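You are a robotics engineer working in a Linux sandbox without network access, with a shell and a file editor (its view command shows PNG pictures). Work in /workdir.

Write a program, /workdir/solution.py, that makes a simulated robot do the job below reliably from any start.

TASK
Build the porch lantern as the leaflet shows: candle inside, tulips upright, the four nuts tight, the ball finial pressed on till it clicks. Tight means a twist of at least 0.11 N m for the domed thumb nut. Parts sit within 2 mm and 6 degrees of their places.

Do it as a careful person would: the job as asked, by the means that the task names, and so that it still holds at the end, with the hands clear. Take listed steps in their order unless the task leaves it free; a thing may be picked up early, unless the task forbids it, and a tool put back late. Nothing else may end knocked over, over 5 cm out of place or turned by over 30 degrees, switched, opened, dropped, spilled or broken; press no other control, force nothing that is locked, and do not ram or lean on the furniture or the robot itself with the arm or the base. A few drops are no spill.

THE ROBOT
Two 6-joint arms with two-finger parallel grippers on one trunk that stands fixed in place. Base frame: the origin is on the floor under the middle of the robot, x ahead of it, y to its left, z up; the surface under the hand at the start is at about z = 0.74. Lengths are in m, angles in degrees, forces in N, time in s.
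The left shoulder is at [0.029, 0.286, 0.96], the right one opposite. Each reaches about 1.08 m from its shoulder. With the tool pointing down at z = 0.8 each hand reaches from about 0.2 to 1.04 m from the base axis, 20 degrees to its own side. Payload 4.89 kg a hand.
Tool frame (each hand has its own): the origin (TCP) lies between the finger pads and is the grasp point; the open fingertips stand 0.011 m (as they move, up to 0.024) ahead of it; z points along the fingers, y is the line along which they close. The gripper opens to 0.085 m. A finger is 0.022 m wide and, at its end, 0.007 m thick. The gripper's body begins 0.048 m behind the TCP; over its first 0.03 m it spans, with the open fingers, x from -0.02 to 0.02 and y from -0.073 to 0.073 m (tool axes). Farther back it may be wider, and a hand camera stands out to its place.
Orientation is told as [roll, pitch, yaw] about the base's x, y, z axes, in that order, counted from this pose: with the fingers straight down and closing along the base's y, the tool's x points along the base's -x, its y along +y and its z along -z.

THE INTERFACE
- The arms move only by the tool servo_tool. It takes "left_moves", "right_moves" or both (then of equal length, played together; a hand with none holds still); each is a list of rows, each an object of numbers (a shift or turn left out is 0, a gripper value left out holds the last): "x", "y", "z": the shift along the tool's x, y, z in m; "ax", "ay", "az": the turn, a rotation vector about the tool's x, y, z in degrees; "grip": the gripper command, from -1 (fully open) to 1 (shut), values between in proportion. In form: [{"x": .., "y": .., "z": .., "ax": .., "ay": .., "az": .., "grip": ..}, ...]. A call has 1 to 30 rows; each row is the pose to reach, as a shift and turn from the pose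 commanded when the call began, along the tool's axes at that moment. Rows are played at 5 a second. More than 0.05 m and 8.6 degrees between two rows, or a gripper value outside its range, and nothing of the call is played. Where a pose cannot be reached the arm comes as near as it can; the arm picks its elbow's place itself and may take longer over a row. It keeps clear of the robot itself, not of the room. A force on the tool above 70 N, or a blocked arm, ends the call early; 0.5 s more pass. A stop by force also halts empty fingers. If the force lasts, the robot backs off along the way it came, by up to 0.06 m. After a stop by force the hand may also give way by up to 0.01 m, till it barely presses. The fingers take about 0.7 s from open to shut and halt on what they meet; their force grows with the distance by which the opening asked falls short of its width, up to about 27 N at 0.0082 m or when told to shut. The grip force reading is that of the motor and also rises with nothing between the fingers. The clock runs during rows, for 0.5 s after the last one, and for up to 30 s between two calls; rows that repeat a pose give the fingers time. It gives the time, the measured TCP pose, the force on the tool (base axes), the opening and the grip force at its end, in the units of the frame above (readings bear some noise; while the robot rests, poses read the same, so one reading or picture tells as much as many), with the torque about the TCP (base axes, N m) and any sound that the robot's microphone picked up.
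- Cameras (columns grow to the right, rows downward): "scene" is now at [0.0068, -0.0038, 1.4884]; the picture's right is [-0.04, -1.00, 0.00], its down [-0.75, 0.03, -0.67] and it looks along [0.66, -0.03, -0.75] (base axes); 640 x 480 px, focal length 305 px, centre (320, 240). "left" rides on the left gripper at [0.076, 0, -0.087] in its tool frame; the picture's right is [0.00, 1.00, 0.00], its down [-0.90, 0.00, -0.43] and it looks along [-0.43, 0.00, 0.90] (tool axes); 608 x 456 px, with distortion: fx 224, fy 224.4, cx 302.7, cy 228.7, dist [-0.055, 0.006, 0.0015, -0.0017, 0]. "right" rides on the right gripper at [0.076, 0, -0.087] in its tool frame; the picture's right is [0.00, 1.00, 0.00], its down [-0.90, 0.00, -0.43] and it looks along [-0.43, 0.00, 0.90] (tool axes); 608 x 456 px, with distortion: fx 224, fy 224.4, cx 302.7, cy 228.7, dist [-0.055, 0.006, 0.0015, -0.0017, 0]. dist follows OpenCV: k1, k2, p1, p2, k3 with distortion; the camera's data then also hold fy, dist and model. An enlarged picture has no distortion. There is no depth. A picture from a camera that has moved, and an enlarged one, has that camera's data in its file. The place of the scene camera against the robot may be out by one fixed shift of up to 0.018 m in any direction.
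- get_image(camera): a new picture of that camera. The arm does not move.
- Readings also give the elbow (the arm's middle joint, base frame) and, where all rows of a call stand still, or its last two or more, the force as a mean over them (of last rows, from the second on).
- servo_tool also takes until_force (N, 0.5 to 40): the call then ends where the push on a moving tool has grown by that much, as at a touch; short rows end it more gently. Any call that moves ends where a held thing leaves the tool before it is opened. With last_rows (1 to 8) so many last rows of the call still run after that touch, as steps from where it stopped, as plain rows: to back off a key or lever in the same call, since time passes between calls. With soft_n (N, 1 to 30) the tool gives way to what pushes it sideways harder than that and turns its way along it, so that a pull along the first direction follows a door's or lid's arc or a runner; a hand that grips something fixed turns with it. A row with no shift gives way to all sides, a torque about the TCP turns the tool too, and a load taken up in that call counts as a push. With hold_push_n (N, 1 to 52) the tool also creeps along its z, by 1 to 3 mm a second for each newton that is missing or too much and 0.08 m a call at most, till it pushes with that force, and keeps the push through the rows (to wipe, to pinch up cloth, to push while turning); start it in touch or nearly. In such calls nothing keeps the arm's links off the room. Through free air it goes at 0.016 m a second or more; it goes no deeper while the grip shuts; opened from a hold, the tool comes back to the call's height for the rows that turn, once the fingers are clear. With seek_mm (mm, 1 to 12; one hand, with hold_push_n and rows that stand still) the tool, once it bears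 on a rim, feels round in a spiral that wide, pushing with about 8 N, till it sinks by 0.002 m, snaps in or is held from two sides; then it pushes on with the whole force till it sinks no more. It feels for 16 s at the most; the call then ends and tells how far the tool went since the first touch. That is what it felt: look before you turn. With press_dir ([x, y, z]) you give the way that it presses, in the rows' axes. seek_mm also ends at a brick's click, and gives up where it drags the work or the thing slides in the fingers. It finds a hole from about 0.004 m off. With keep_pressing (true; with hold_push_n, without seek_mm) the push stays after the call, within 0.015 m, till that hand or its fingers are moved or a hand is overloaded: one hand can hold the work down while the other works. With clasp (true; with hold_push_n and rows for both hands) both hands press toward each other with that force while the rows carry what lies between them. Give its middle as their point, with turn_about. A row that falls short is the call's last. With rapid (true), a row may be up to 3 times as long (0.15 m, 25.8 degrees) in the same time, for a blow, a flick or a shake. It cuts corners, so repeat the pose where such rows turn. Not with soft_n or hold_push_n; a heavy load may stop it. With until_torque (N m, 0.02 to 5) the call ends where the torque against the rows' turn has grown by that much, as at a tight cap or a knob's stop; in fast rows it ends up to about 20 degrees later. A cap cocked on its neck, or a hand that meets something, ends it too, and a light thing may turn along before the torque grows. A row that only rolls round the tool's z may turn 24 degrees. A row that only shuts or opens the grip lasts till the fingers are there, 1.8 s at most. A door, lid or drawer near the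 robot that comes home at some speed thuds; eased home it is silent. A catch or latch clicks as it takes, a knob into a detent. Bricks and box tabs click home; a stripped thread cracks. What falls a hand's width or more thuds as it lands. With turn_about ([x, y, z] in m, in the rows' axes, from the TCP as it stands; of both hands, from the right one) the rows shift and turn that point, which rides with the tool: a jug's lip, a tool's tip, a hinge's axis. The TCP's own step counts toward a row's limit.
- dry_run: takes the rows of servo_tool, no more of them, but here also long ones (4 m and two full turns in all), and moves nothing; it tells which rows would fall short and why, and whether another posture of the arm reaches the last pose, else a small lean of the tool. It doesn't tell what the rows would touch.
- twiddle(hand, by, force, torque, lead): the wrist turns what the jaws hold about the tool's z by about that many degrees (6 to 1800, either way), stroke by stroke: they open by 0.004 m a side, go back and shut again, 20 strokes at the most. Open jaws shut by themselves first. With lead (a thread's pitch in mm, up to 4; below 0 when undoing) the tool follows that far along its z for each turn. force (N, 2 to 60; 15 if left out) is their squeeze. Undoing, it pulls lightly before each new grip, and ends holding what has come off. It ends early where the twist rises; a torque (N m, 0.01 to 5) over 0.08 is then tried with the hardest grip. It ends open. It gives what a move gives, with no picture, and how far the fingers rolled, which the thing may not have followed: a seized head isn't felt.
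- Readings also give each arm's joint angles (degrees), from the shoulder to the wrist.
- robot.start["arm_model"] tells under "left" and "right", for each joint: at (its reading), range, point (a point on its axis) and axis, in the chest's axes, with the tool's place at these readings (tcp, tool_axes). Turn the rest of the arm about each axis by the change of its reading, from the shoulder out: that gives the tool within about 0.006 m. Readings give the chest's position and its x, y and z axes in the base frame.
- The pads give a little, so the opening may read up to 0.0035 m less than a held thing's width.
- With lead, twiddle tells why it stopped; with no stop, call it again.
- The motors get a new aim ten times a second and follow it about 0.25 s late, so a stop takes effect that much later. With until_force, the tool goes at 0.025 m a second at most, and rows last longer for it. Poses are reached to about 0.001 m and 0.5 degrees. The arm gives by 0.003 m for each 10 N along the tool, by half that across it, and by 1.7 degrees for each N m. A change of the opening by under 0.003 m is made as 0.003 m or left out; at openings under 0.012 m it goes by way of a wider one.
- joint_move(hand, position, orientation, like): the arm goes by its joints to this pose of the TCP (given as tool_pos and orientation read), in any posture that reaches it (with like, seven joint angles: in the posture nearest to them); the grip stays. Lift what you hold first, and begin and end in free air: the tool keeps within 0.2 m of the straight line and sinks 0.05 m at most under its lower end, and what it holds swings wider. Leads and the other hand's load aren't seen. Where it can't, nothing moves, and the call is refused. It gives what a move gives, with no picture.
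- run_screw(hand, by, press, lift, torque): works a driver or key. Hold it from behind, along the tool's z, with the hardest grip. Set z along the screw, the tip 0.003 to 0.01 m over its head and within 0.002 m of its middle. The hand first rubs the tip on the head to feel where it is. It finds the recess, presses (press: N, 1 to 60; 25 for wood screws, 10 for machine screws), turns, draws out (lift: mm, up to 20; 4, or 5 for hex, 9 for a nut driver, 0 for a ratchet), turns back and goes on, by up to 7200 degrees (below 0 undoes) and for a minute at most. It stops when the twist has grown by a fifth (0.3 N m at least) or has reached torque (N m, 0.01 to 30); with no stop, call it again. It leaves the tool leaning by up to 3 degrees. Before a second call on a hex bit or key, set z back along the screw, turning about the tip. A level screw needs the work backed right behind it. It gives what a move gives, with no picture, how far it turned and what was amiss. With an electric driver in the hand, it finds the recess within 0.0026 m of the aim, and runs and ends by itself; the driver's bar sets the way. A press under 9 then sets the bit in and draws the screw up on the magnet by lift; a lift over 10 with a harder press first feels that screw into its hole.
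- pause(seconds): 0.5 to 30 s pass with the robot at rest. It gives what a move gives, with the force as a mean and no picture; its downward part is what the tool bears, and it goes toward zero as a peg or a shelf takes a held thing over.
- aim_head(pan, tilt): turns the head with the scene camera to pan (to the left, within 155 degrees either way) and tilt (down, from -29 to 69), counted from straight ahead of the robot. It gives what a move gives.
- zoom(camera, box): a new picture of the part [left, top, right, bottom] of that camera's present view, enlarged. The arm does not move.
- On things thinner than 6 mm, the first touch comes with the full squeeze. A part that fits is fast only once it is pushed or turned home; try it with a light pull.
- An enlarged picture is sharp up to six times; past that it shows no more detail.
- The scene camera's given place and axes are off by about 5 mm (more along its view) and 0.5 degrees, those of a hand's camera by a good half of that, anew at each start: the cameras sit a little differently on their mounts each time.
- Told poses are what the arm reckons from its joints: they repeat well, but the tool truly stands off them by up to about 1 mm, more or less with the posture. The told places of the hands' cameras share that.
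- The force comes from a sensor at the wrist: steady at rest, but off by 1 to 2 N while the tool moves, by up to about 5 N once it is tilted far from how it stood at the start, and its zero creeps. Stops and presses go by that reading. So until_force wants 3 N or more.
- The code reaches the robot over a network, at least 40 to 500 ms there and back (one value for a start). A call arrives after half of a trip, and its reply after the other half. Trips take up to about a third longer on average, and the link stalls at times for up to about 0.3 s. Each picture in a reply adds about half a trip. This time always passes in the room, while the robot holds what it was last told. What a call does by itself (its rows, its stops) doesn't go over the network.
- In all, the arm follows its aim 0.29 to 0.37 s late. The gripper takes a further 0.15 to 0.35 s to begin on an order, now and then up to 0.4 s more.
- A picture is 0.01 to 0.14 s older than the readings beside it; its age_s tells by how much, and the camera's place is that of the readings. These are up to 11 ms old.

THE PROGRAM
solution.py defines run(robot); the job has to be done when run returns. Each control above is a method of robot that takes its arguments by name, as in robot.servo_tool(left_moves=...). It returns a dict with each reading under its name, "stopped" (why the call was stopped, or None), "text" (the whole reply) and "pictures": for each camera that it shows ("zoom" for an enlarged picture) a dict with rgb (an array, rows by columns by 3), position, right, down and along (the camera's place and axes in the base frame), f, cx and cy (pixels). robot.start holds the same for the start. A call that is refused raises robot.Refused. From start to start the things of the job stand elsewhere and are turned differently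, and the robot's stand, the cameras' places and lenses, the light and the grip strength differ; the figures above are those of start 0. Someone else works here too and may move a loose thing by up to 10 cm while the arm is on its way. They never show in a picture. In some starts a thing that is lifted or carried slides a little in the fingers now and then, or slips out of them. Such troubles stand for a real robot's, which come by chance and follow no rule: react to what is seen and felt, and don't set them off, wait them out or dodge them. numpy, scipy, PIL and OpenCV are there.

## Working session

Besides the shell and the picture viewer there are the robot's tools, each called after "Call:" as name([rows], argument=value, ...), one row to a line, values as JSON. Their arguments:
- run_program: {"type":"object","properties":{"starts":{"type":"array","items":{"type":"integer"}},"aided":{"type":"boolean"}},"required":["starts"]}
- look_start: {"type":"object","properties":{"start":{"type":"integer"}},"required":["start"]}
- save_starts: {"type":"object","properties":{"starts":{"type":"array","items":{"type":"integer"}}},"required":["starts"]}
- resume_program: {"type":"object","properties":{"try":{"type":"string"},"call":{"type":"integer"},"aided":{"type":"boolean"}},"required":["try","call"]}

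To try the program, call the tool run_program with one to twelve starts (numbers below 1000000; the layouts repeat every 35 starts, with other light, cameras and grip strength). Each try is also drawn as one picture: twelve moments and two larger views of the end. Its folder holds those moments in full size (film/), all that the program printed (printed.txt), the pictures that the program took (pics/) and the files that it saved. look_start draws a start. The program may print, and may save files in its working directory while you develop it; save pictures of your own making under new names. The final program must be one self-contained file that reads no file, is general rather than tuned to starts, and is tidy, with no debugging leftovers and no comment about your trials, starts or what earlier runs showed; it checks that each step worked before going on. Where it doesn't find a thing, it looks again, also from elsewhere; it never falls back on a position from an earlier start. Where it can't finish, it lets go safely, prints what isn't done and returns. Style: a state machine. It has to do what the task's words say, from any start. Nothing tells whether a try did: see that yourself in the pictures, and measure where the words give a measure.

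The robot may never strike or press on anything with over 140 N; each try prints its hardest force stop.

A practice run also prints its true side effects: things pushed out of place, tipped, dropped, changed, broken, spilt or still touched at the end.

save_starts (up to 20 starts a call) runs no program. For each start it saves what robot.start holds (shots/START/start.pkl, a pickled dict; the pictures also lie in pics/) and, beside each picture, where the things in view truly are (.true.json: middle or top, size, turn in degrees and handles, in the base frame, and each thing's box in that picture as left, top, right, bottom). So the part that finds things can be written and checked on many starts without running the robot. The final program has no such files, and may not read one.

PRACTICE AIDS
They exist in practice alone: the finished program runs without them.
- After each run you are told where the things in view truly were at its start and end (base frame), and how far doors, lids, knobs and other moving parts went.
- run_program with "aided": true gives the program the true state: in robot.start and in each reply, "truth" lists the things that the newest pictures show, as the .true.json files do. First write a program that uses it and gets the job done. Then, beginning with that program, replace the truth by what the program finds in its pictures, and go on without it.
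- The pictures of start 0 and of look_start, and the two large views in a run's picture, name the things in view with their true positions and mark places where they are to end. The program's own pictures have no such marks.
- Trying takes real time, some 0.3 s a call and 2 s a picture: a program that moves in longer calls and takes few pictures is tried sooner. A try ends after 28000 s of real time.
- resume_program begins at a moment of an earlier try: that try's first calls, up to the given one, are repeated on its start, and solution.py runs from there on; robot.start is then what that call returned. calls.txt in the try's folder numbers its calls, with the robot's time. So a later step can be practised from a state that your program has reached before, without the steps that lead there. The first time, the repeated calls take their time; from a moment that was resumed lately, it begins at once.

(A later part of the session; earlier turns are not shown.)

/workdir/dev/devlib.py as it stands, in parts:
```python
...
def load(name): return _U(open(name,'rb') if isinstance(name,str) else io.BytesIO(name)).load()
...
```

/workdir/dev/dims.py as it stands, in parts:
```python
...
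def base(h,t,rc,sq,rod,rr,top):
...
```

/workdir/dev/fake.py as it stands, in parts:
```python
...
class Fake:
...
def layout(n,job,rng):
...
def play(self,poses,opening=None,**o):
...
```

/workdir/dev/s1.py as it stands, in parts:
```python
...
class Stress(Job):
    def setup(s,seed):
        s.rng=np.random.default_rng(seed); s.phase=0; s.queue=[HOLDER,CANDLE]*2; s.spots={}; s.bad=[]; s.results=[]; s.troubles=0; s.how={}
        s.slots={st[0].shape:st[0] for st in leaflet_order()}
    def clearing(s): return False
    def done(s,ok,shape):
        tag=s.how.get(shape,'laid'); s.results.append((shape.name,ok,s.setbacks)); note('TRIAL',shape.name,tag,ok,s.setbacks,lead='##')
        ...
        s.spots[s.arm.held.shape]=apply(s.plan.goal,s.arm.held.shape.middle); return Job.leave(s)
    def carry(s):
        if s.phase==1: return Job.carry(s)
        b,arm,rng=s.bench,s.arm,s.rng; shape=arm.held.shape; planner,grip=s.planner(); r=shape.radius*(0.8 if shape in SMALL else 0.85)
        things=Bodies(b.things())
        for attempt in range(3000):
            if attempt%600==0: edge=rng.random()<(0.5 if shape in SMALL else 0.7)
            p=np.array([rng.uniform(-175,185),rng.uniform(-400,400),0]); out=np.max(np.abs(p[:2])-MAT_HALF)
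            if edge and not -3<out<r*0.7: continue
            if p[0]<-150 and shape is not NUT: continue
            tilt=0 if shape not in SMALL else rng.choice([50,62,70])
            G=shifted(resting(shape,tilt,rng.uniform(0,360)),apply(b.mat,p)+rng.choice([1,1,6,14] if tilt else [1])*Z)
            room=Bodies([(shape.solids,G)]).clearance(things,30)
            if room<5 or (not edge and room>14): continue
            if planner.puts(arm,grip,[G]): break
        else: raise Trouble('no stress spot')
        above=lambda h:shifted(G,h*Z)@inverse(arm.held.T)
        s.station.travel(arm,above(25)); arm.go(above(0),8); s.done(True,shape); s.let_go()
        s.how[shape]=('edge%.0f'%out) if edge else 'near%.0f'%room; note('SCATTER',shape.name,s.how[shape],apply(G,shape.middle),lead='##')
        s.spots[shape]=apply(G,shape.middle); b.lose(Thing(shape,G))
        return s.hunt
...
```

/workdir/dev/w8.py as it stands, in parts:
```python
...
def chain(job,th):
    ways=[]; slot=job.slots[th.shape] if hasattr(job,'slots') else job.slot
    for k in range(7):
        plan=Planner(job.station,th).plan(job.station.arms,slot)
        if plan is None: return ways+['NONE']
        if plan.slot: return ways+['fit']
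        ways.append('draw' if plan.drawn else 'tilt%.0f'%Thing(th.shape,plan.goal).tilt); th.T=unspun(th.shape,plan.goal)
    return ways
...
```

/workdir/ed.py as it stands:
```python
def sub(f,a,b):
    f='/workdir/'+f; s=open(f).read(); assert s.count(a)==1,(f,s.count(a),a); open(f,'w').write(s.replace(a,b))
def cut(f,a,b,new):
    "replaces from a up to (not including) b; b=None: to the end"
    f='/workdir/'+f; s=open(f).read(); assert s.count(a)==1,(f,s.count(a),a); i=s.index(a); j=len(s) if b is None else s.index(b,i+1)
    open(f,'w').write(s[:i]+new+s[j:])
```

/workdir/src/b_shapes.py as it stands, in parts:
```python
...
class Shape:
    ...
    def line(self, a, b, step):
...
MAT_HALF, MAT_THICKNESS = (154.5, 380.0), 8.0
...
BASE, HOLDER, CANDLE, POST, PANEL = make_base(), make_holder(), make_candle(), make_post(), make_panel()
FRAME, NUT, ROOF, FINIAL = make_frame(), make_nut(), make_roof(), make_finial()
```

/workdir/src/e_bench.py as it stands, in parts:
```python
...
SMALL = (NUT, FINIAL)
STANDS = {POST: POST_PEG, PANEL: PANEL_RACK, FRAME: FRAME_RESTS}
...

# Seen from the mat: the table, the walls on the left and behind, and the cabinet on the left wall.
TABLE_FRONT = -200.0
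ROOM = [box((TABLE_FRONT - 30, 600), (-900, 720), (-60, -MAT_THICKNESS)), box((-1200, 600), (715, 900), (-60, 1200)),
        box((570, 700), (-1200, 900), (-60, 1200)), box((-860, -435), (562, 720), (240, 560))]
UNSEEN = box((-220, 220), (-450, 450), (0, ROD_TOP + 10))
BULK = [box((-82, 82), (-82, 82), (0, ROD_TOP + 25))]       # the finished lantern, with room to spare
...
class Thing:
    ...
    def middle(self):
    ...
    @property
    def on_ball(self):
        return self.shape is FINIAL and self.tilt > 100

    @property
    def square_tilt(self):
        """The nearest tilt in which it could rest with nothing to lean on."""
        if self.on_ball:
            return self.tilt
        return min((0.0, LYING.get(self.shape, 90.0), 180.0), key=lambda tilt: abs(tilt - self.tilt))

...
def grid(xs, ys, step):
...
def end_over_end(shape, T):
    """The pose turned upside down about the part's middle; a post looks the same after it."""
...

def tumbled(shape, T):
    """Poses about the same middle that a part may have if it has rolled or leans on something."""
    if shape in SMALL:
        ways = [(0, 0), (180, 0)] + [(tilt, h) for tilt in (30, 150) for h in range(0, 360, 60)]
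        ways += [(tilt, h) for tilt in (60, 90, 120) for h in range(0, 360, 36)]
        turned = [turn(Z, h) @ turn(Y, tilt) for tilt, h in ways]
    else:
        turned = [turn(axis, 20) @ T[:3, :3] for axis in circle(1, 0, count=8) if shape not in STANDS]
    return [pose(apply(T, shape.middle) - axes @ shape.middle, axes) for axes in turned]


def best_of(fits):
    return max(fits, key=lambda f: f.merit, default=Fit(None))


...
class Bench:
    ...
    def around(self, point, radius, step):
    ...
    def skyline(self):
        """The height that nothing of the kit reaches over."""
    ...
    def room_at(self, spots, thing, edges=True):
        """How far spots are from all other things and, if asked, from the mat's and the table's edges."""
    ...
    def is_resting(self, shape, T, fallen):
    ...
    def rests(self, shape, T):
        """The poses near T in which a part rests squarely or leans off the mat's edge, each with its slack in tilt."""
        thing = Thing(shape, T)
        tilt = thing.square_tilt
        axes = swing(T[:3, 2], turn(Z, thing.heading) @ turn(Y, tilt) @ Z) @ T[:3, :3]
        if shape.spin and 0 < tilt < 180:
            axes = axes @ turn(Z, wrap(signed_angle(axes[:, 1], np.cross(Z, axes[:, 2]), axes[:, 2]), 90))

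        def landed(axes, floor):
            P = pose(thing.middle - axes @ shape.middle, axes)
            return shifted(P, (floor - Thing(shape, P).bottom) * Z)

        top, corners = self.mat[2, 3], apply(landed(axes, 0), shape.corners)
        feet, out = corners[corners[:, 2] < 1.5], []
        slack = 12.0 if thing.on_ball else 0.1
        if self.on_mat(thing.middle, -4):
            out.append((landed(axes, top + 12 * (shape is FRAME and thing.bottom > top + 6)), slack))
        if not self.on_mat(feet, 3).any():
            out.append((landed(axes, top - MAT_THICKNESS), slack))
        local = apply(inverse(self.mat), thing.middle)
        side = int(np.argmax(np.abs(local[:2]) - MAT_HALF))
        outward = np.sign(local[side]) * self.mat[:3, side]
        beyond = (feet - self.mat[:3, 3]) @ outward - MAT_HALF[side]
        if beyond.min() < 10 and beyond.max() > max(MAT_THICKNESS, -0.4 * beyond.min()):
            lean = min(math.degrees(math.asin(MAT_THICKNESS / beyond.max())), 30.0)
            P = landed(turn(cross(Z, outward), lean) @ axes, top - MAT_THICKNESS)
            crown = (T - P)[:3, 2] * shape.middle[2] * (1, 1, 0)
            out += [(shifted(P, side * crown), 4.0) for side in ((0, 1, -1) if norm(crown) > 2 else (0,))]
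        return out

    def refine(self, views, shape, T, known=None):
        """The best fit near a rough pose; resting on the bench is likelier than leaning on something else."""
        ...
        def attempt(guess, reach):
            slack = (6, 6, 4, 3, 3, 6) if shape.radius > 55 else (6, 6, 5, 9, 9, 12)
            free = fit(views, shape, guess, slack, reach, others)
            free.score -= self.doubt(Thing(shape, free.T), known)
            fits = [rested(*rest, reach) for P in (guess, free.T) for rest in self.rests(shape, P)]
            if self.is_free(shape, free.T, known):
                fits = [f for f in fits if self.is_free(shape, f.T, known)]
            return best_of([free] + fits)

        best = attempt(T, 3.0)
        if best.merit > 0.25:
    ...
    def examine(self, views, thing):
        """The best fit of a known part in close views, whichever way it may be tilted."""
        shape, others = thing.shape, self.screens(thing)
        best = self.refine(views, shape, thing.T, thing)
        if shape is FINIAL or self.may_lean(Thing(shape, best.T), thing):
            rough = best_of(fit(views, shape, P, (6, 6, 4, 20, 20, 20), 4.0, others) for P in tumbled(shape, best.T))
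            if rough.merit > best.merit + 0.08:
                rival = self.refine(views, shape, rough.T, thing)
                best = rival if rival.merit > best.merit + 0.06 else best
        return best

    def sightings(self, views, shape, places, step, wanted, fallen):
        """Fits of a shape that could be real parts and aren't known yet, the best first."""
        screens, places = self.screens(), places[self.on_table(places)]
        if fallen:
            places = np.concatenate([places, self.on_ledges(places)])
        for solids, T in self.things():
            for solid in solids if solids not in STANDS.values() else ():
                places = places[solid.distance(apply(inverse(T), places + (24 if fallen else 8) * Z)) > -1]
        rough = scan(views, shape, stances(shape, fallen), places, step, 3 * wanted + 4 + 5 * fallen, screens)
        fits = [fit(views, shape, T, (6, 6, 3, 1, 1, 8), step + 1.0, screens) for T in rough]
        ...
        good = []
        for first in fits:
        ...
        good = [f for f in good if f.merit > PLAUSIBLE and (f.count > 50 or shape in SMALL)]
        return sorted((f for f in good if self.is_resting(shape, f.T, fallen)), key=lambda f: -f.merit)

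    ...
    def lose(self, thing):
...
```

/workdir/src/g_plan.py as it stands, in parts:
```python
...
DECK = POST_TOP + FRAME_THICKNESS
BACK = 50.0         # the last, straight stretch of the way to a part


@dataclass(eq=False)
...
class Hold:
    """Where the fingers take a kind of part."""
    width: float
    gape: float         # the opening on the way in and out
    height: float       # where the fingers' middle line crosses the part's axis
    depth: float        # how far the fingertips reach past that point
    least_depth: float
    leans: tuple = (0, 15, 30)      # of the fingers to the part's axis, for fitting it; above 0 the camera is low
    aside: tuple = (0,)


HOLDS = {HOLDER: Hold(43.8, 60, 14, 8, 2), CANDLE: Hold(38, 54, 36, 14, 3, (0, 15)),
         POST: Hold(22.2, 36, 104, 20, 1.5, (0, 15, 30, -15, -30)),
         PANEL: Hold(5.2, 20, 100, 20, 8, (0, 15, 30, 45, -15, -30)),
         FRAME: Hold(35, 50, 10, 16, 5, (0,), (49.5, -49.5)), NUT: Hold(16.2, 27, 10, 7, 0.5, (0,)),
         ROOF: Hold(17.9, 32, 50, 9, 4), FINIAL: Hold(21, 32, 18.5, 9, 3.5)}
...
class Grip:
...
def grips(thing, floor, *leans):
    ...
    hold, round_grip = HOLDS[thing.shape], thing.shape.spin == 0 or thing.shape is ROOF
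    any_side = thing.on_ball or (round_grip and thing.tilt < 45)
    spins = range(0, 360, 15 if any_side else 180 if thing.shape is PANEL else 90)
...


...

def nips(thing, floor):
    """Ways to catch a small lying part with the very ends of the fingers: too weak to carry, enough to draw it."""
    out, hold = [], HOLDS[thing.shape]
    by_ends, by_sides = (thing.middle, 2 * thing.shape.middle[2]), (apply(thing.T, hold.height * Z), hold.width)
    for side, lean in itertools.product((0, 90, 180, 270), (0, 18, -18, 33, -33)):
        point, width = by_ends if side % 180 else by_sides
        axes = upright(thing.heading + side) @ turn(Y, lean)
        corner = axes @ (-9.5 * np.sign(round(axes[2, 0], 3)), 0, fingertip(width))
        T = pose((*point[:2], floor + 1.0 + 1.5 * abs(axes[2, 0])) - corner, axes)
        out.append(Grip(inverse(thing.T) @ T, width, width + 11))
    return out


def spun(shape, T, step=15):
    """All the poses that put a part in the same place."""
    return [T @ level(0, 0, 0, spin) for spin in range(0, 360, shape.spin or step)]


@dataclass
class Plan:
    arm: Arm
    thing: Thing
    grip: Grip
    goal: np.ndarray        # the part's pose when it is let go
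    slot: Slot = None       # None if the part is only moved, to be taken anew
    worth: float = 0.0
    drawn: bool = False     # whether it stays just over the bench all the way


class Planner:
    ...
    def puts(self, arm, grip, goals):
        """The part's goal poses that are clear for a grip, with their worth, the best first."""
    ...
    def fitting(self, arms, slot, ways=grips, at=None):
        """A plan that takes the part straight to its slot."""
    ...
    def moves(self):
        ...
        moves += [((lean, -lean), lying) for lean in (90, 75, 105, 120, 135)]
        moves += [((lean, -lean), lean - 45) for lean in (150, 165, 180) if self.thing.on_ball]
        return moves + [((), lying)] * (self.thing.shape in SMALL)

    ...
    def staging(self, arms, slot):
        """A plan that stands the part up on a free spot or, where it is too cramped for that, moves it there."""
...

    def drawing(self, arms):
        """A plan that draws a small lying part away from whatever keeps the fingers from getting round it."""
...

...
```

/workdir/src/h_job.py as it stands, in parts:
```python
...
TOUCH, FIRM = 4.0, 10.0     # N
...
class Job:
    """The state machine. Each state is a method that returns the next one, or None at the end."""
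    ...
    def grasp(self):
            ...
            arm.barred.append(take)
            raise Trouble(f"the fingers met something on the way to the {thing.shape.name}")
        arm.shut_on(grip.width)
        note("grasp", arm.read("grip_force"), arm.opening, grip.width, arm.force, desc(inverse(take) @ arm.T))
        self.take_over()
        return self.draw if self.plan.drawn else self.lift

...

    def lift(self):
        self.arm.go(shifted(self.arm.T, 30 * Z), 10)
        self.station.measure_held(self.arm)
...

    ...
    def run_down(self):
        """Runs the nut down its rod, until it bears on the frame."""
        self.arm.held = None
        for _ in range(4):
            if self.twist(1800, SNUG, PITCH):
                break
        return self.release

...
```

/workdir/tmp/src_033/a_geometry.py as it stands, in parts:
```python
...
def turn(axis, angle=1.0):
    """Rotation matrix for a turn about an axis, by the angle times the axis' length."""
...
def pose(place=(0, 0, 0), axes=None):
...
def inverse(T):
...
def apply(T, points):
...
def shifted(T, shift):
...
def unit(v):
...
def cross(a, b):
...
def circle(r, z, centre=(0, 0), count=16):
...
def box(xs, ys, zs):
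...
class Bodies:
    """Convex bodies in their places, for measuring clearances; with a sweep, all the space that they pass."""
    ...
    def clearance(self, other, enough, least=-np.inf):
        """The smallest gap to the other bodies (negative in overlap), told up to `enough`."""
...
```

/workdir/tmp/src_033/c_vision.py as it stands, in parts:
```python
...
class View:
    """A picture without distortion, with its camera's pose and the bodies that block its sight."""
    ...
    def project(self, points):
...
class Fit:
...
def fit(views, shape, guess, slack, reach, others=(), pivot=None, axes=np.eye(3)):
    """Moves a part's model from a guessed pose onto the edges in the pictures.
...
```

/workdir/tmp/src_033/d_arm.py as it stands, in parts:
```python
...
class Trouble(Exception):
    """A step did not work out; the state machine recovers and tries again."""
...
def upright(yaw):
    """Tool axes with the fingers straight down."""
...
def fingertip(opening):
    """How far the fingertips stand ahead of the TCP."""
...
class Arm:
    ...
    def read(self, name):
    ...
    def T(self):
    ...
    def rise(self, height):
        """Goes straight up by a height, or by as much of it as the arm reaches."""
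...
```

View /workdir/tmp/m1.png

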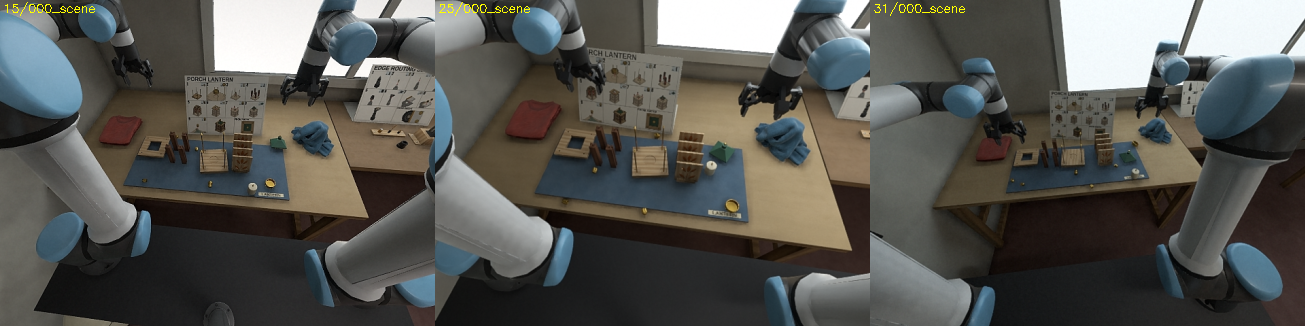

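```bash
cd /workdir/dev; cat > w9.py <<'P'
import sys; sys.argv=['x']
exec(open("/workdir/dev/fake.py").read().split("if __name__")[0])
for n in (0,5,13,15,25,29,31,34):
    job=Job(Fake(n)); layout(n,job,np.random.default_rng(0)); b=job.bench; p=job.station.first_picture; v=View(p)
    g=grid((0,520),(-760,720),4); out=[]
    for z in (-8,30):
        px=v.project(apply(b.mat,g+z*Z))[0] if False else v.project(apply(b.mat,g+z*Z))
        px=np.array(px[0] if isinstance(px,tuple) else px); ok=(px[:,0]>0)&(px[:,0]<639)&(px[:,1]>0)&(px[:,1]<479); c=p['rgb'][np.clip(px[:,1],0,479).astype(int),np.clip(px[:,0],0,639).astype(int)].astype(float)+1
        red=ok&(c[:,0]/c[:,1]>1.7)&(g[:,1]>390); blue=ok&(c[:,2]/c[:,0]>1.3)&(g[:,1]<-400)&(g[:,0]<450)
        for m in (red,blue): out.append((np.percentile(g[m][:,:2],[1,99],axis=0).T.ravel().round() if m.sum()>50 else None))
    print(n,*out)
P
OMP_NUM_THREADS=1 python3 w9.py; cd ..; python3 - <<'P'
from ed import *
f='src/e_bench.py'
sub(f,'''    def on_ball(self):
        return self.shape is FINIAL and self.tilt > 100
''','''    def head_down(self):
        return self.shape in SMALL and self.tilt > 100
''')
sub(f,'        if self.on_ball:\n','        if self.shape is FINIAL and self.head_down:\n')
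sub(f,'slack = 12.0 if thing.on_ball else 0.1','slack = 12.0 if shape is FINIAL and thing.head_down else 0.1')
cut(f,'def tumbled(shape, T):','def best_of(fits):','''def tumbled(shape, T):
    """Poses about the same centre that a part may have if it has rolled or leans on something."""
    if shape in SMALL:
        ways = [(0, 0), (180, 0)] + [(tilt, h) for tilt in (30, 150) for h in range(0, 360, 60)]
        ways += [(tilt, h) for tilt in (60, 90, 120) for h in range(0, 360, 36)]
        turned = [turn(Z, h) @ turn(Y, tilt) for tilt, h in ways]
    else:
        turned = [turn(axis, 20) @ T[:3, :3] for axis in circle(1, 0, count=8) if shape not in STANDS]
    centre = shape.balls[0][1] * Z if shape.balls else shape.middle
    return [pose(apply(T, centre) - axes @ centre, axes) for axes in turned]


''')
f='src/g_plan.py'
sub(f,'any_side = thing.on_ball or','any_side = thing.head_down or')
sub(f,'if self.thing.on_ball]','if self.thing.head_down]')
cut(f,'def nips(thing, floor):','def spun(','''def nips(thing, floor):
    """Ways to catch a small part with the very ends of the fingers: too weak to carry it, enough to draw it."""
    out, hold, lying = [], HOLDS[thing.shape], 45 < thing.tilt < 135
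    by_ends, by_sides = (thing.middle, 2 * thing.shape.middle[2]), (apply(thing.T, hold.height * Z), hold.width)
    for side, lean in itertools.product(range(0, 360, 90 if lying else 30), (0, 18, -18, 33, -33)):
        point, width = by_ends if lying and side % 180 else by_sides
        axes = upright(thing.heading + side) @ turn(Y, lean)
        corner = axes @ (-9.5 * np.sign(round(axes[2, 0], 3)), 0, fingertip(width))
        height = floor + 1.0 + 1.5 * abs(axes[2, 0])
        if height < point[2]:
            out.append(Grip(inverse(thing.T) @ pose((*point[:2], height) - corner, axes), width, width + 11))
    return out


def pokes(thing, floor, way):
    """Ways to set the shut fingers down behind a small part, to push it along a way."""
    out, heading = [], math.degrees(math.atan2(way[1], way[0]))
    behind = thing.middle - (POKE_GAP + ((thing.middle - apply(thing.T, thing.shape.corners)) @ way).max()) * way
    for yaw, lean, aside in itertools.product((0, 90, 180, 270), (0, 25, -25, 40, -40), (0, 4, -4)):
        axes = turn(way, lean) @ upright(heading + yaw)
        lowest = floor + 1.5 + 11 * abs(axes[2, 0]) + 7.5 * abs(axes[2, 1])
        for height in (lowest, thing.middle[2] + 3.5)[:1 if lean else 2]:
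            tip = np.r_[(behind + aside * cross(Z, way))[:2], height]
            if lowest <= height < thing.middle[2] + 4:
                out.append(Grip(inverse(thing.T) @ pose(tip - fingertip(0) * axes[:, 2], axes), 0, 0))
    return out


''')
sub(f,'''BACK = 50.0         # the last, straight stretch of the way to a part
''','''BACK = 50.0         # the last, straight stretch of the way to a part
POKE_GAP = 18.0     # from a part to the middle of the fingers that come down to push it
''')
cut(f,'    def drawing(self, arms):',None,'''    def escapes(self, distances):
        """Shifts along the bench that bring a small part to where there is more room, the best first."""
        thing, bench = self.thing, self.bench
        ways = np.concatenate([circle(1, 0) @ bench.mat[:3, :3].T, circle(1, 0, count=4) @ bench.base[:3, :3].T])
        shifts = np.concatenate([distance * ways for distance in distances])
        shifts = shifts[np.argsort(-bench.room_at(thing.middle + shifts, thing))]
        body = lambda sweep: Bodies([(thing.shape.solids, thing.T)], sweep).clearance(self.things, 1.0)
        return [shift for shift in shifts if thing.shape in SMALL and body(shift) > body(None) - 1][:20]

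    def can_slide(self, arm, grip, start, shift):
        """Whether the hand keeps clear while it takes the part along the bench."""
        hand = Bodies(arm.hand(start @ grip.T, grip.width), shift)
        return hand.clearance(self.things, 0.5) >= 0.5 and hand.clearance(self.room, 0.2) >= 0.2 \\
            and bool(self.puts(arm, grip, [shifted(start, shift)]))

    def drawing(self, arms):
        """A plan that draws a small part away from whatever keeps the fingers from getting round it."""
        thing, floor = self.thing, self.bench.floor
        takes = self.takes(arms, nips) if thing.shape in SMALL else []
        for shift, (ease, arm, grip) in itertools.product(self.escapes((20, 35, 55)), takes):
            start = shifted(thing.T, (floor(thing.middle + shift) - floor(thing.middle)) * Z)
            if start[2, 3] >= thing.T[2, 3] and self.can_slide(arm, grip, start, shift):
                return Plan(arm, thing, grip, shifted(start, shift), None, ease - 200, True)
        return None

    def pushing(self, arms):
        """A plan that pushes a small part out of a place where it can't even be drawn from."""
        thing, floor = self.thing, self.bench.floor
        for shift in self.escapes((45, 70, 95)):
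            inland = apply(inverse(self.bench.mat), thing.middle + shift)[0] > -MAT_HALF[0] + 30 or shift[0] > 0
            if inland and floor(thing.middle + shift) == floor(thing.middle):
                for ease, arm, grip in self.takes(arms, pokes, unit(shift)):
                    if self.can_slide(arm, grip, thing.T, shift):
                        return Plan(arm, thing, grip, shifted(thing.T, shift), None, ease - 300, True)
        return None

    def plan(self, arms, slot=None):
        plan = (slot and self.fitting(arms, slot)) or self.staging(arms, slot)
        if plan is None and self.thing.shape is POST and self.thing.tilt > 60:
            self.thing.T = end_over_end(POST, self.thing.T)
            plan = self.staging(arms, slot)
        return plan or self.drawing(arms) or self.pushing(arms)
''')
P
cd dev; sed -i "s/ways.append('draw' if plan.drawn/ways.append('push' if not plan.grip.width else 'draw' if plan.drawn/" w8.py mc.py; time OMP_NUM_THREADS=1 python3 w8.py 036
```

```text
0 [ 88. 316. 432. 624.] [ 128.  392. -660. -456.] [ 52. 268. 412. 592.] [  88.  424. -661. -436.]
5 [ 84. 304. 448. 640.] [ 140.  436. -644. -424.] [ 46. 254. 424. 604.] [ 100.  420. -644. -432.]
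13 [ 84. 308. 468. 660.] [ 144.  380. -652. -436.] [ 60. 272. 448. 628.] [ 116.  340. -616. -416.]
15 [ 84. 304. 442. 636.] [ 140.  384. -644. -452.] [ 56. 264. 415. 596.] [ 108.  340. -616. -432.]
25 [ 64. 276. 428. 620.] [ 100.  328. -648. -456.] [ 36. 240. 400. 580.] [  72.  292. -620. -440.]
29 [ 88. 312. 448. 640.] [ 124.  364. -680. -468.] [ 60. 272. 424. 608.] [  96.  324. -644. -445.]
31 [ 92. 320. 432. 620.] [ 124.  388. -698. -484.] [ 52. 268. 412. 588.] [  80.  336. -660. -460.]
34 [ 76. 296. 448. 640.] [ 128.  364. -644. -448.] [ 48. 256. 424. 604.] [  96.  320. -612. -428.]
47:486 finial at [473.   4.] mat[-71. -76.  14.] rel[  3. -84.] tilt 0 head -71 [(6, 'base'), (21, 'panel')] push fit
47:915 nut at [467.  11.] mat[-77. -69.  10.] rel[ -3. -76.] tilt 0 head -175 [(1, 'base'), (16, 'panel')] push tilt0 fit
50:760 finial at [537. -15.] mat[  43. -125.   10.] rel[ 29. -99.] tilt 84 head -113 [(0, 'rack'), (1, 'rack')] NONE
53:680 nut at [602. -99.] mat[  57. -209.    8.] rel[ -12. -220.] tilt 90 head -50 [(0, 'rack'), (16, 'rack')] push push tilt0 fit
53:703 finial at [572.  26.] mat[ 27. -83.  10.] rel[-41. -94.] tilt 84 head 61 [(3, 'base'), (11, 'post')] push tilt84 tilt0 fit
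55:423 finial at [779. -38.] mat[141. -45.  10.] rel[101. -46.] tilt 83 head -109 [(23, 'base'), (30, 'post')] NONE
55:604 nut at [ 611. -107.] mat[ -27. -115.   10.] rel[ -66. -116.] tilt 0 head 148 [(1, 'rack'), (28, 'rack')] draw fit
55:734 nut at [ 676. -109.] mat[  39. -116.    8.] rel[  -1. -117.] tilt 90 head -121 [(0, 'rack'), (8, 'rack')] NONE
55:901 roof at [802. -39.] mat[164. -46.  33.] rel[124. -47.] tilt 32 head -6 [(12, 'base'), (16, 'post')] NONE
55:994 nut at [592. -24.] mat[-46. -31.   8.] rel[-86. -32.] tilt 90 head 144 [(5, 'base'), (14, 'post')] push tilt0 fit
56:497 finial at [638.  48.] mat[95. 96. 14.] rel[  5. 112.] tilt 0 head -36 [(10, 'nut'), (14, 'peg')] draw fit
real	0m12.354s
user	0m12.306s
sys	0m0.044s
```

```bash
cd /workdir; python3 - <<'P'
from ed import *
f='src/e_bench.py'
sub(f,'''# Seen from the mat: the table, the walls on the left and behind, and the cabinet on the left wall.
''','''# Seen from the mat: the table, the walls on the left and behind, the cabinet on the left wall, and two heaps of cloth.
''')
sub(f,'''box((-860, -435), (562, 720), (240, 560))]
''','''box((-860, -435), (562, 720), (240, 560)),
        box((70, 300), (450, 650), (-60, 35)), box((120, 390), (-680, -460), (-60, 55))]
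''')
f='src/h_job.py'
sub(f,'''            raise Trouble(f"the fingers met something on the way to the {thing.shape.name}")
''','''            raise Trouble(f"the fingers met something on the way to the {thing.shape.name}")
        if not grip.width:
            return self.push
''')
sub(f,'''    def lift(self):
''','''    def push(self):
        """Pushes the part along the bench with the shut fingers, and then looks where it has rolled."""
        arm, thing = self.arm, self.plan.thing
        arm.play(arm.line(shifted(arm.T, (self.plan.goal - thing.T)[:3, 3] * (1, 1, 0)), 4), until_force=TOUCH)
        arm.rise(50)
        thing.T = self.plan.goal
        self.bench.lose(thing)
        self.setbacks += 1
        return self.choose

    def lift(self):
''')
sub(f,'''            arm.held = None
        if arm.T[2, 3] < bench.skyline() + 40:
''','''            arm.held = None
        elif self.setbacks > 2:
            arm.barred.append(self.plan.thing.T @ self.plan.grip.T)
        if arm.T[2, 3] < bench.skyline() + 40:
''')
sub('src/g_plan.py','    width: float\n    gape: float\n\n\ndef grips','    width: float        # 0 if the fingers stay shut, to push the part\n    gape: float\n\n\ndef grips')
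P
cd dev; cat > x1.py <<'P'
exec(open("/workdir/dev/off.py").read())
class Stress(Job): pass
d='/workdir/runs/036_start48/'
job=load(d+'ck0846_choose.pkl')[0]; b=job.bench; th=next(t for t in b.loose if t.shape is FINIAL)
for k in (244,245,246,247):
    v,items,o=load(d+f'k{k}.pkl'); t=_time.time(); f=b.examine([v],th); x=Thing(FINIAL,f.T); print(k,x.middle,x.tilt,x.heading,f.merit,_time.time()-t)
views=[load(d+f'k{k}.pkl')[0] for k in (244,245)]; b.loose.remove(th)
for f in b.sightings(views,FINIAL,b.around(th.middle,150,3),3,1,True): x=Thing(FINIAL,f.T); print(x.middle,x.tilt,x.heading,f.merit,f.count)
P
OMP_NUM_THREADS=1 python3 x1.py; cd ..; python3 mont.py tmp/m1.png 2 0.8 runs/036_start48/k244_*.jpg runs/036_start48/k245_*.jpg
```

```text
244 [ 609.37 -296.92  755.32] 5.923774695620747e-06 5.241858800128166 0.8486019418910682 0.5879659652709961
245 [ 609.04 -296.88  755.32] 1.622124784677726e-06 111.05022749814361 0.8772486459589488 0.5773496627807617
246 [ 609.19 -298.79  755.31] 0.0034862676562281204 -6.9577870031768105 0.5645866562021482 0.6595721244812012
247 [ 605.04 -296.34  755.29] 0.005634144052000158 -84.17795644154447 0.38585544268451605 0.719815731048584
[ 609.22 -296.91  755.32] 5.078665753225412e-07 -46.46127323590804 0.8623389152889486 72
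[ 609.57 -292.8   750.96] 83.50258380980495 -96.19423603051534 0.8523640229780318 146
[ 611.7  -277.54  754.46] 146.93715952434906 79.54858001785126 0.4724191547078281 164
[ 608.58 -287.51  755.32] 6.519216075431704e-06 -170.6283000873993 0.4698944968420049 72
```

```bash
cd /workdir; sed -n '/^class Fit/,/^def colour_share/p' src/c_vision.py | head -12; python3 - <<'P'
from ed import *
f='src/e_bench.py'
cut(f,'def tumbled(shape, T):','def best_of(fits):','''def tumbled(shape, T, eye):
    """Poses on the same line of sight that a part may have if it has rolled or leans on something."""
    if shape in SMALL:
        ways = [(0, 0), (180, 0)] + [(tilt, h) for tilt in (30, 150) for h in range(0, 360, 60)]
        ways += [(tilt, h) for tilt in (60, 90, 120) for h in range(0, 360, 36)]
        turned = [turn(Z, h) @ turn(Y, tilt) for tilt, h in ways]
    else:
        turned = [turn(axis, 20) @ T[:3, :3] for axis in circle(1, 0, count=8) if shape not in STANDS]
    centre = shape.balls[0][1] * Z if shape.balls else shape.middle
    sight, bottom = apply(T, centre) - eye, Thing(shape, T).bottom
    poses = [pose(apply(T, centre) - axes @ centre, axes) for axes in turned]
    return [shifted(P, (bottom - Thing(shape, P).bottom) * sight / sight[2]) for P in poses]


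''')
cut(f,'            rough = best_of(fit(views, shape, P, (6, 6, 4, 20, 20, 20), 4.0, others) for P','        return best\n\n    def sightings','''            poses = tumbled(shape, best.T, views[-1].T[:3, 3])
            rough = max((fit(views, shape, P, (6, 6, 4, 20, 20, 20), 4.0, others) for P in poses),
                        key=lambda f: f.evidence, default=Fit(None))
            if rough.evidence > best.evidence + 0.08:
                rival = self.refine(views, shape, rough.T, thing)
                best = rival if rival.evidence > best.evidence + 0.06 else best
''')
sub(f,'if self.is_resting(shape, f.T, fallen)), key=lambda f: -f.merit)','if self.is_resting(shape, f.T, fallen)), key=lambda f: -f.evidence)')
P
grep -n "self.T\b" src/c_vision.py | head -5
```

```text
class Fit:
    T: np.ndarray
    score: float = 0.0
    count: int = 0
    colour: float = 0.0

    @property
    def merit(self):
        return self.score * min(1.0, self.colour / 0.6) * min(1.0, self.count / 25)


def colour_share(views, shape, T, others=()):
26:        self.T = self.told @ correction
35:        return self.T[:3, 3]
38:        q = (np.asarray(points) - self.eye) @ self.T[:3, :3]
44:        return unit(np.concatenate([xy, np.ones_like(xy[..., :1])], axis=-1) @ self.T[:3, :3].T)
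```

```bash
cd /workdir; python3 - <<'P'
from ed import *
sub('src/c_vision.py','''min(1.0, self.count / 25)

''','''min(1.0, self.count / 25)

    @property
    def evidence(self):
        """The merit with a bonus for explaining more edges, for choosing between poses of one part."""
        return self.merit * (self.count / 100) ** 0.15

''')
sub('src/e_bench.py','views[-1].T[:3, 3])','views[-1].eye)')
P
cd dev; OMP_NUM_THREADS=1 python3 x1.py; cat r1.py; OMP_NUM_THREADS=1 python3 v6.py 2>&1 | tail -8 | cut -c1-200
```

```text
244 [ 609.6  -292.79  750.91] 83.50154307886474 -96.20252654547075 0.8509790778835892 0.7060821056365967
245 [ 609.57 -292.82  750.96] 83.50043253652477 -96.18162814319936 0.8567957345713937 0.634357213973999
246 [ 609.71 -292.75  750.9 ] 83.49534152051996 -95.77805850704554 0.7569459237445794 0.6637890338897705
247 [ 609.13 -292.56  750.94] 83.50390174727339 -94.82515310460627 0.8035132769558142 0.7327380180358887
[ 609.57 -292.8   750.96] 83.50258380980495 -96.19423603051534 0.8523640229780318 146
[ 609.22 -296.91  755.32] 5.078665753225412e-07 -46.46127323590804 0.8623389152889486 72
[ 611.7  -277.54  754.46] 146.93715952434906 79.54858001785126 0.4724191547078281 164
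[ 608.58 -287.51  755.32] 6.519216075431704e-06 -170.6283000873993 0.4698944968420049 72
"regression of examine() on the stored close views of round parts"
exec(open("/workdir/dev/off.py").read())
import re,collections
runs=sorted(sum((glob.glob(f'/workdir/runs/{p}_start*') for p in sys.argv[2:]),[]))[int(sys.argv[1])::2]
stat=collections.Counter()
for d in runs:
    L=open(d+'/log.txt').read().splitlines(); lastck=None
    for i,l in enumerate(L):
        m=re.match(r' ?\[(\d+) t=\d+ k(\d+)\] (\w+)',l)
        if not m: continue
        if m[3]=='choose': lastck=int(m[1])
        if m[3]!='locate': continue
        nxt=[x for x in L[i+1:i+8] if re.match(r' ?\[',x)][:1]
        if not nxt or 'grasp' not in nxt[0]: continue
        k=int(m[2]); ks=[glob.glob(f'{d}/k{j:03d}.pkl') for j in (k,k+1)]
        if sum('measure' in x for x in L[i+1:i+4])<2: continue
        (v0,it0,_),(v1,it1,_)=load(ks[0][0]),load(ks[1][0]); shape,ref=it1[0]
        if shape in STANDS or it0[0][0] is not shape: continue
        b=load(glob.glob(f'{d}/ck{lastck:04d}_choose.pkl')[0])[0].bench
        mid=apply(ref,shape.middle); th=min((t for t in b.loose if t.shape is shape),key=lambda t:norm(t.middle-mid))
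        T0=th.T; out=[]
        for vs in ([v0],[v1],[v0,v1]):
            if len(vs)==2 or vs[0] is v1: th.T=first
            f=b.examine(vs,th)
            if vs==[v0]: first=f.T
            out.append((round(norm(apply(f.T,shape.middle)-mid),1),round(angle_between(f.T[:3,2],ref[:3,2])),round(f.merit,2)))
        stat[shape.name]+=1
        if out[2][0]>1 or out[2][1]>6 or out[0][0]>3 or out[0][1]>15 or out[1][1]>15: print(os.path.basename(d),k,shape.name,'tilt',round(Thing(shape,ref).tilt),out,'old first',round(angle_between(it0[0][1][:3,2],ref[:3,2])),flush=True)
print(stat)
83.5 first [614.23  83.56 756.18] 152 -41 742.2 0.78 82
   last [614.55  83.37 756.14] 151 -41 742.3 0.74 82
   both [614.4   83.44 756.08] 152 -41 742.2 0.73 164
     1.5 s
83.5 first [614.24  83.57 756.18] 152 -41 742.2 0.77 82
   last [614.56  83.37 756.15] 152 -41 742.3 0.75 82
   both [614.41  83.44 756.08] 152 -41 742.2 0.73 164
     1.5 s
```

```bash
cd /workdir/dev; (OMP_NUM_THREADS=1 timeout 560 python3 r1.py 0 032 > ../tmp/r1a.txt 2>&1 & OMP_NUM_THREADS=1 timeout 560 python3 r1.py 1 032 > ../tmp/r1b.txt 2>&1; wait); cat ../tmp/r1a.txt ../tmp/r1b.txt | cut -c1-170 | tail -24
```

```text
032_start124 172 finial tilt 83 [(1.5, 0, 0.84), (0.0, 0, 0.74), (1.2, 1, 0.56)] old first 0
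Counter({'nut': 51, 'finial': 13, 'holder': 5, 'candle': 5, 'roof': 5})
032_start16 156 nut tilt 0 [(0.6, 0, 0.76), (0.5, 0, 0.86), (1.2, 0, np.float64(0.71))] old first 0
Counter({'nut': 56, 'finial': 13, 'holder': 5, 'candle': 5, 'roof': 5})
```

```bash
cd /workdir; python3 - <<'P'
from ed import *
sub('dev/s1.py','''    def carry(s):
''','''    def push(s):
        s.spots[s.plan.thing.shape]=apply(s.plan.goal,s.plan.thing.shape.middle); return Job.push(s)
    def carry(s):
''')
sub('dev/s1.py',"    def clearing(s): return False\n","")
sub('dev/s1.py',"s.queue=[HOLDER,CANDLE]*2","s.queue=[HOLDER,CANDLE]")
sub('dev/s1.py',"edge=rng.random()<(0.5 if shape in SMALL else 0.7)","edge=rng.random()<(0.3 if shape in SMALL else 0.7)")
sub('dev/s1.py',"if p[0]<-150 and shape is not NUT: continue","if p[0]<-150: continue")
P
cd dev; (OMP_NUM_THREADS=1 timeout 300 python3 fake.py 15 25 2 > ../tmp/f1.txt 2>&1 &  OMP_NUM_THREADS=1 timeout 300 python3 fake.py 31 4 20 > ../tmp/f2.txt 2>&1; wait); cat ../tmp/f1.txt ../tmp/f2.txt; cd ..; ./build.sh dev/devlib.py dev/s1.py
```

```text
15 | 0 | base | [509.  84. -81.] | rows | 4213 | grasps | 27 | 41s |  [1360] leave panel left | # the lantern is built
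25 | 0 | base | [476.  94. -80.] | rows | 3816 | grasps | 18 | 28s | # choose: no way to take a nut | # not done: nut, roof, finial
2 | 0 | base | [388. -53. -19.] | rows | 4129 | grasps | 20 | 28s | # not done: nut, roof, finial
31 | 0 | base | [732.  -5. 177.] | rows | 4065 | grasps | 24 | 28s | # the lantern is built
4 | 0 | base | [552. -43.  80.] | rows | 4305 | grasps | 26 | 31s |  [479] leave holder left | # the lantern is built
20 | 0 | base | [677.   7. -90.] | rows | 4100 | grasps | 25 | 30s |  [509] leave holder left | # the lantern is built
```

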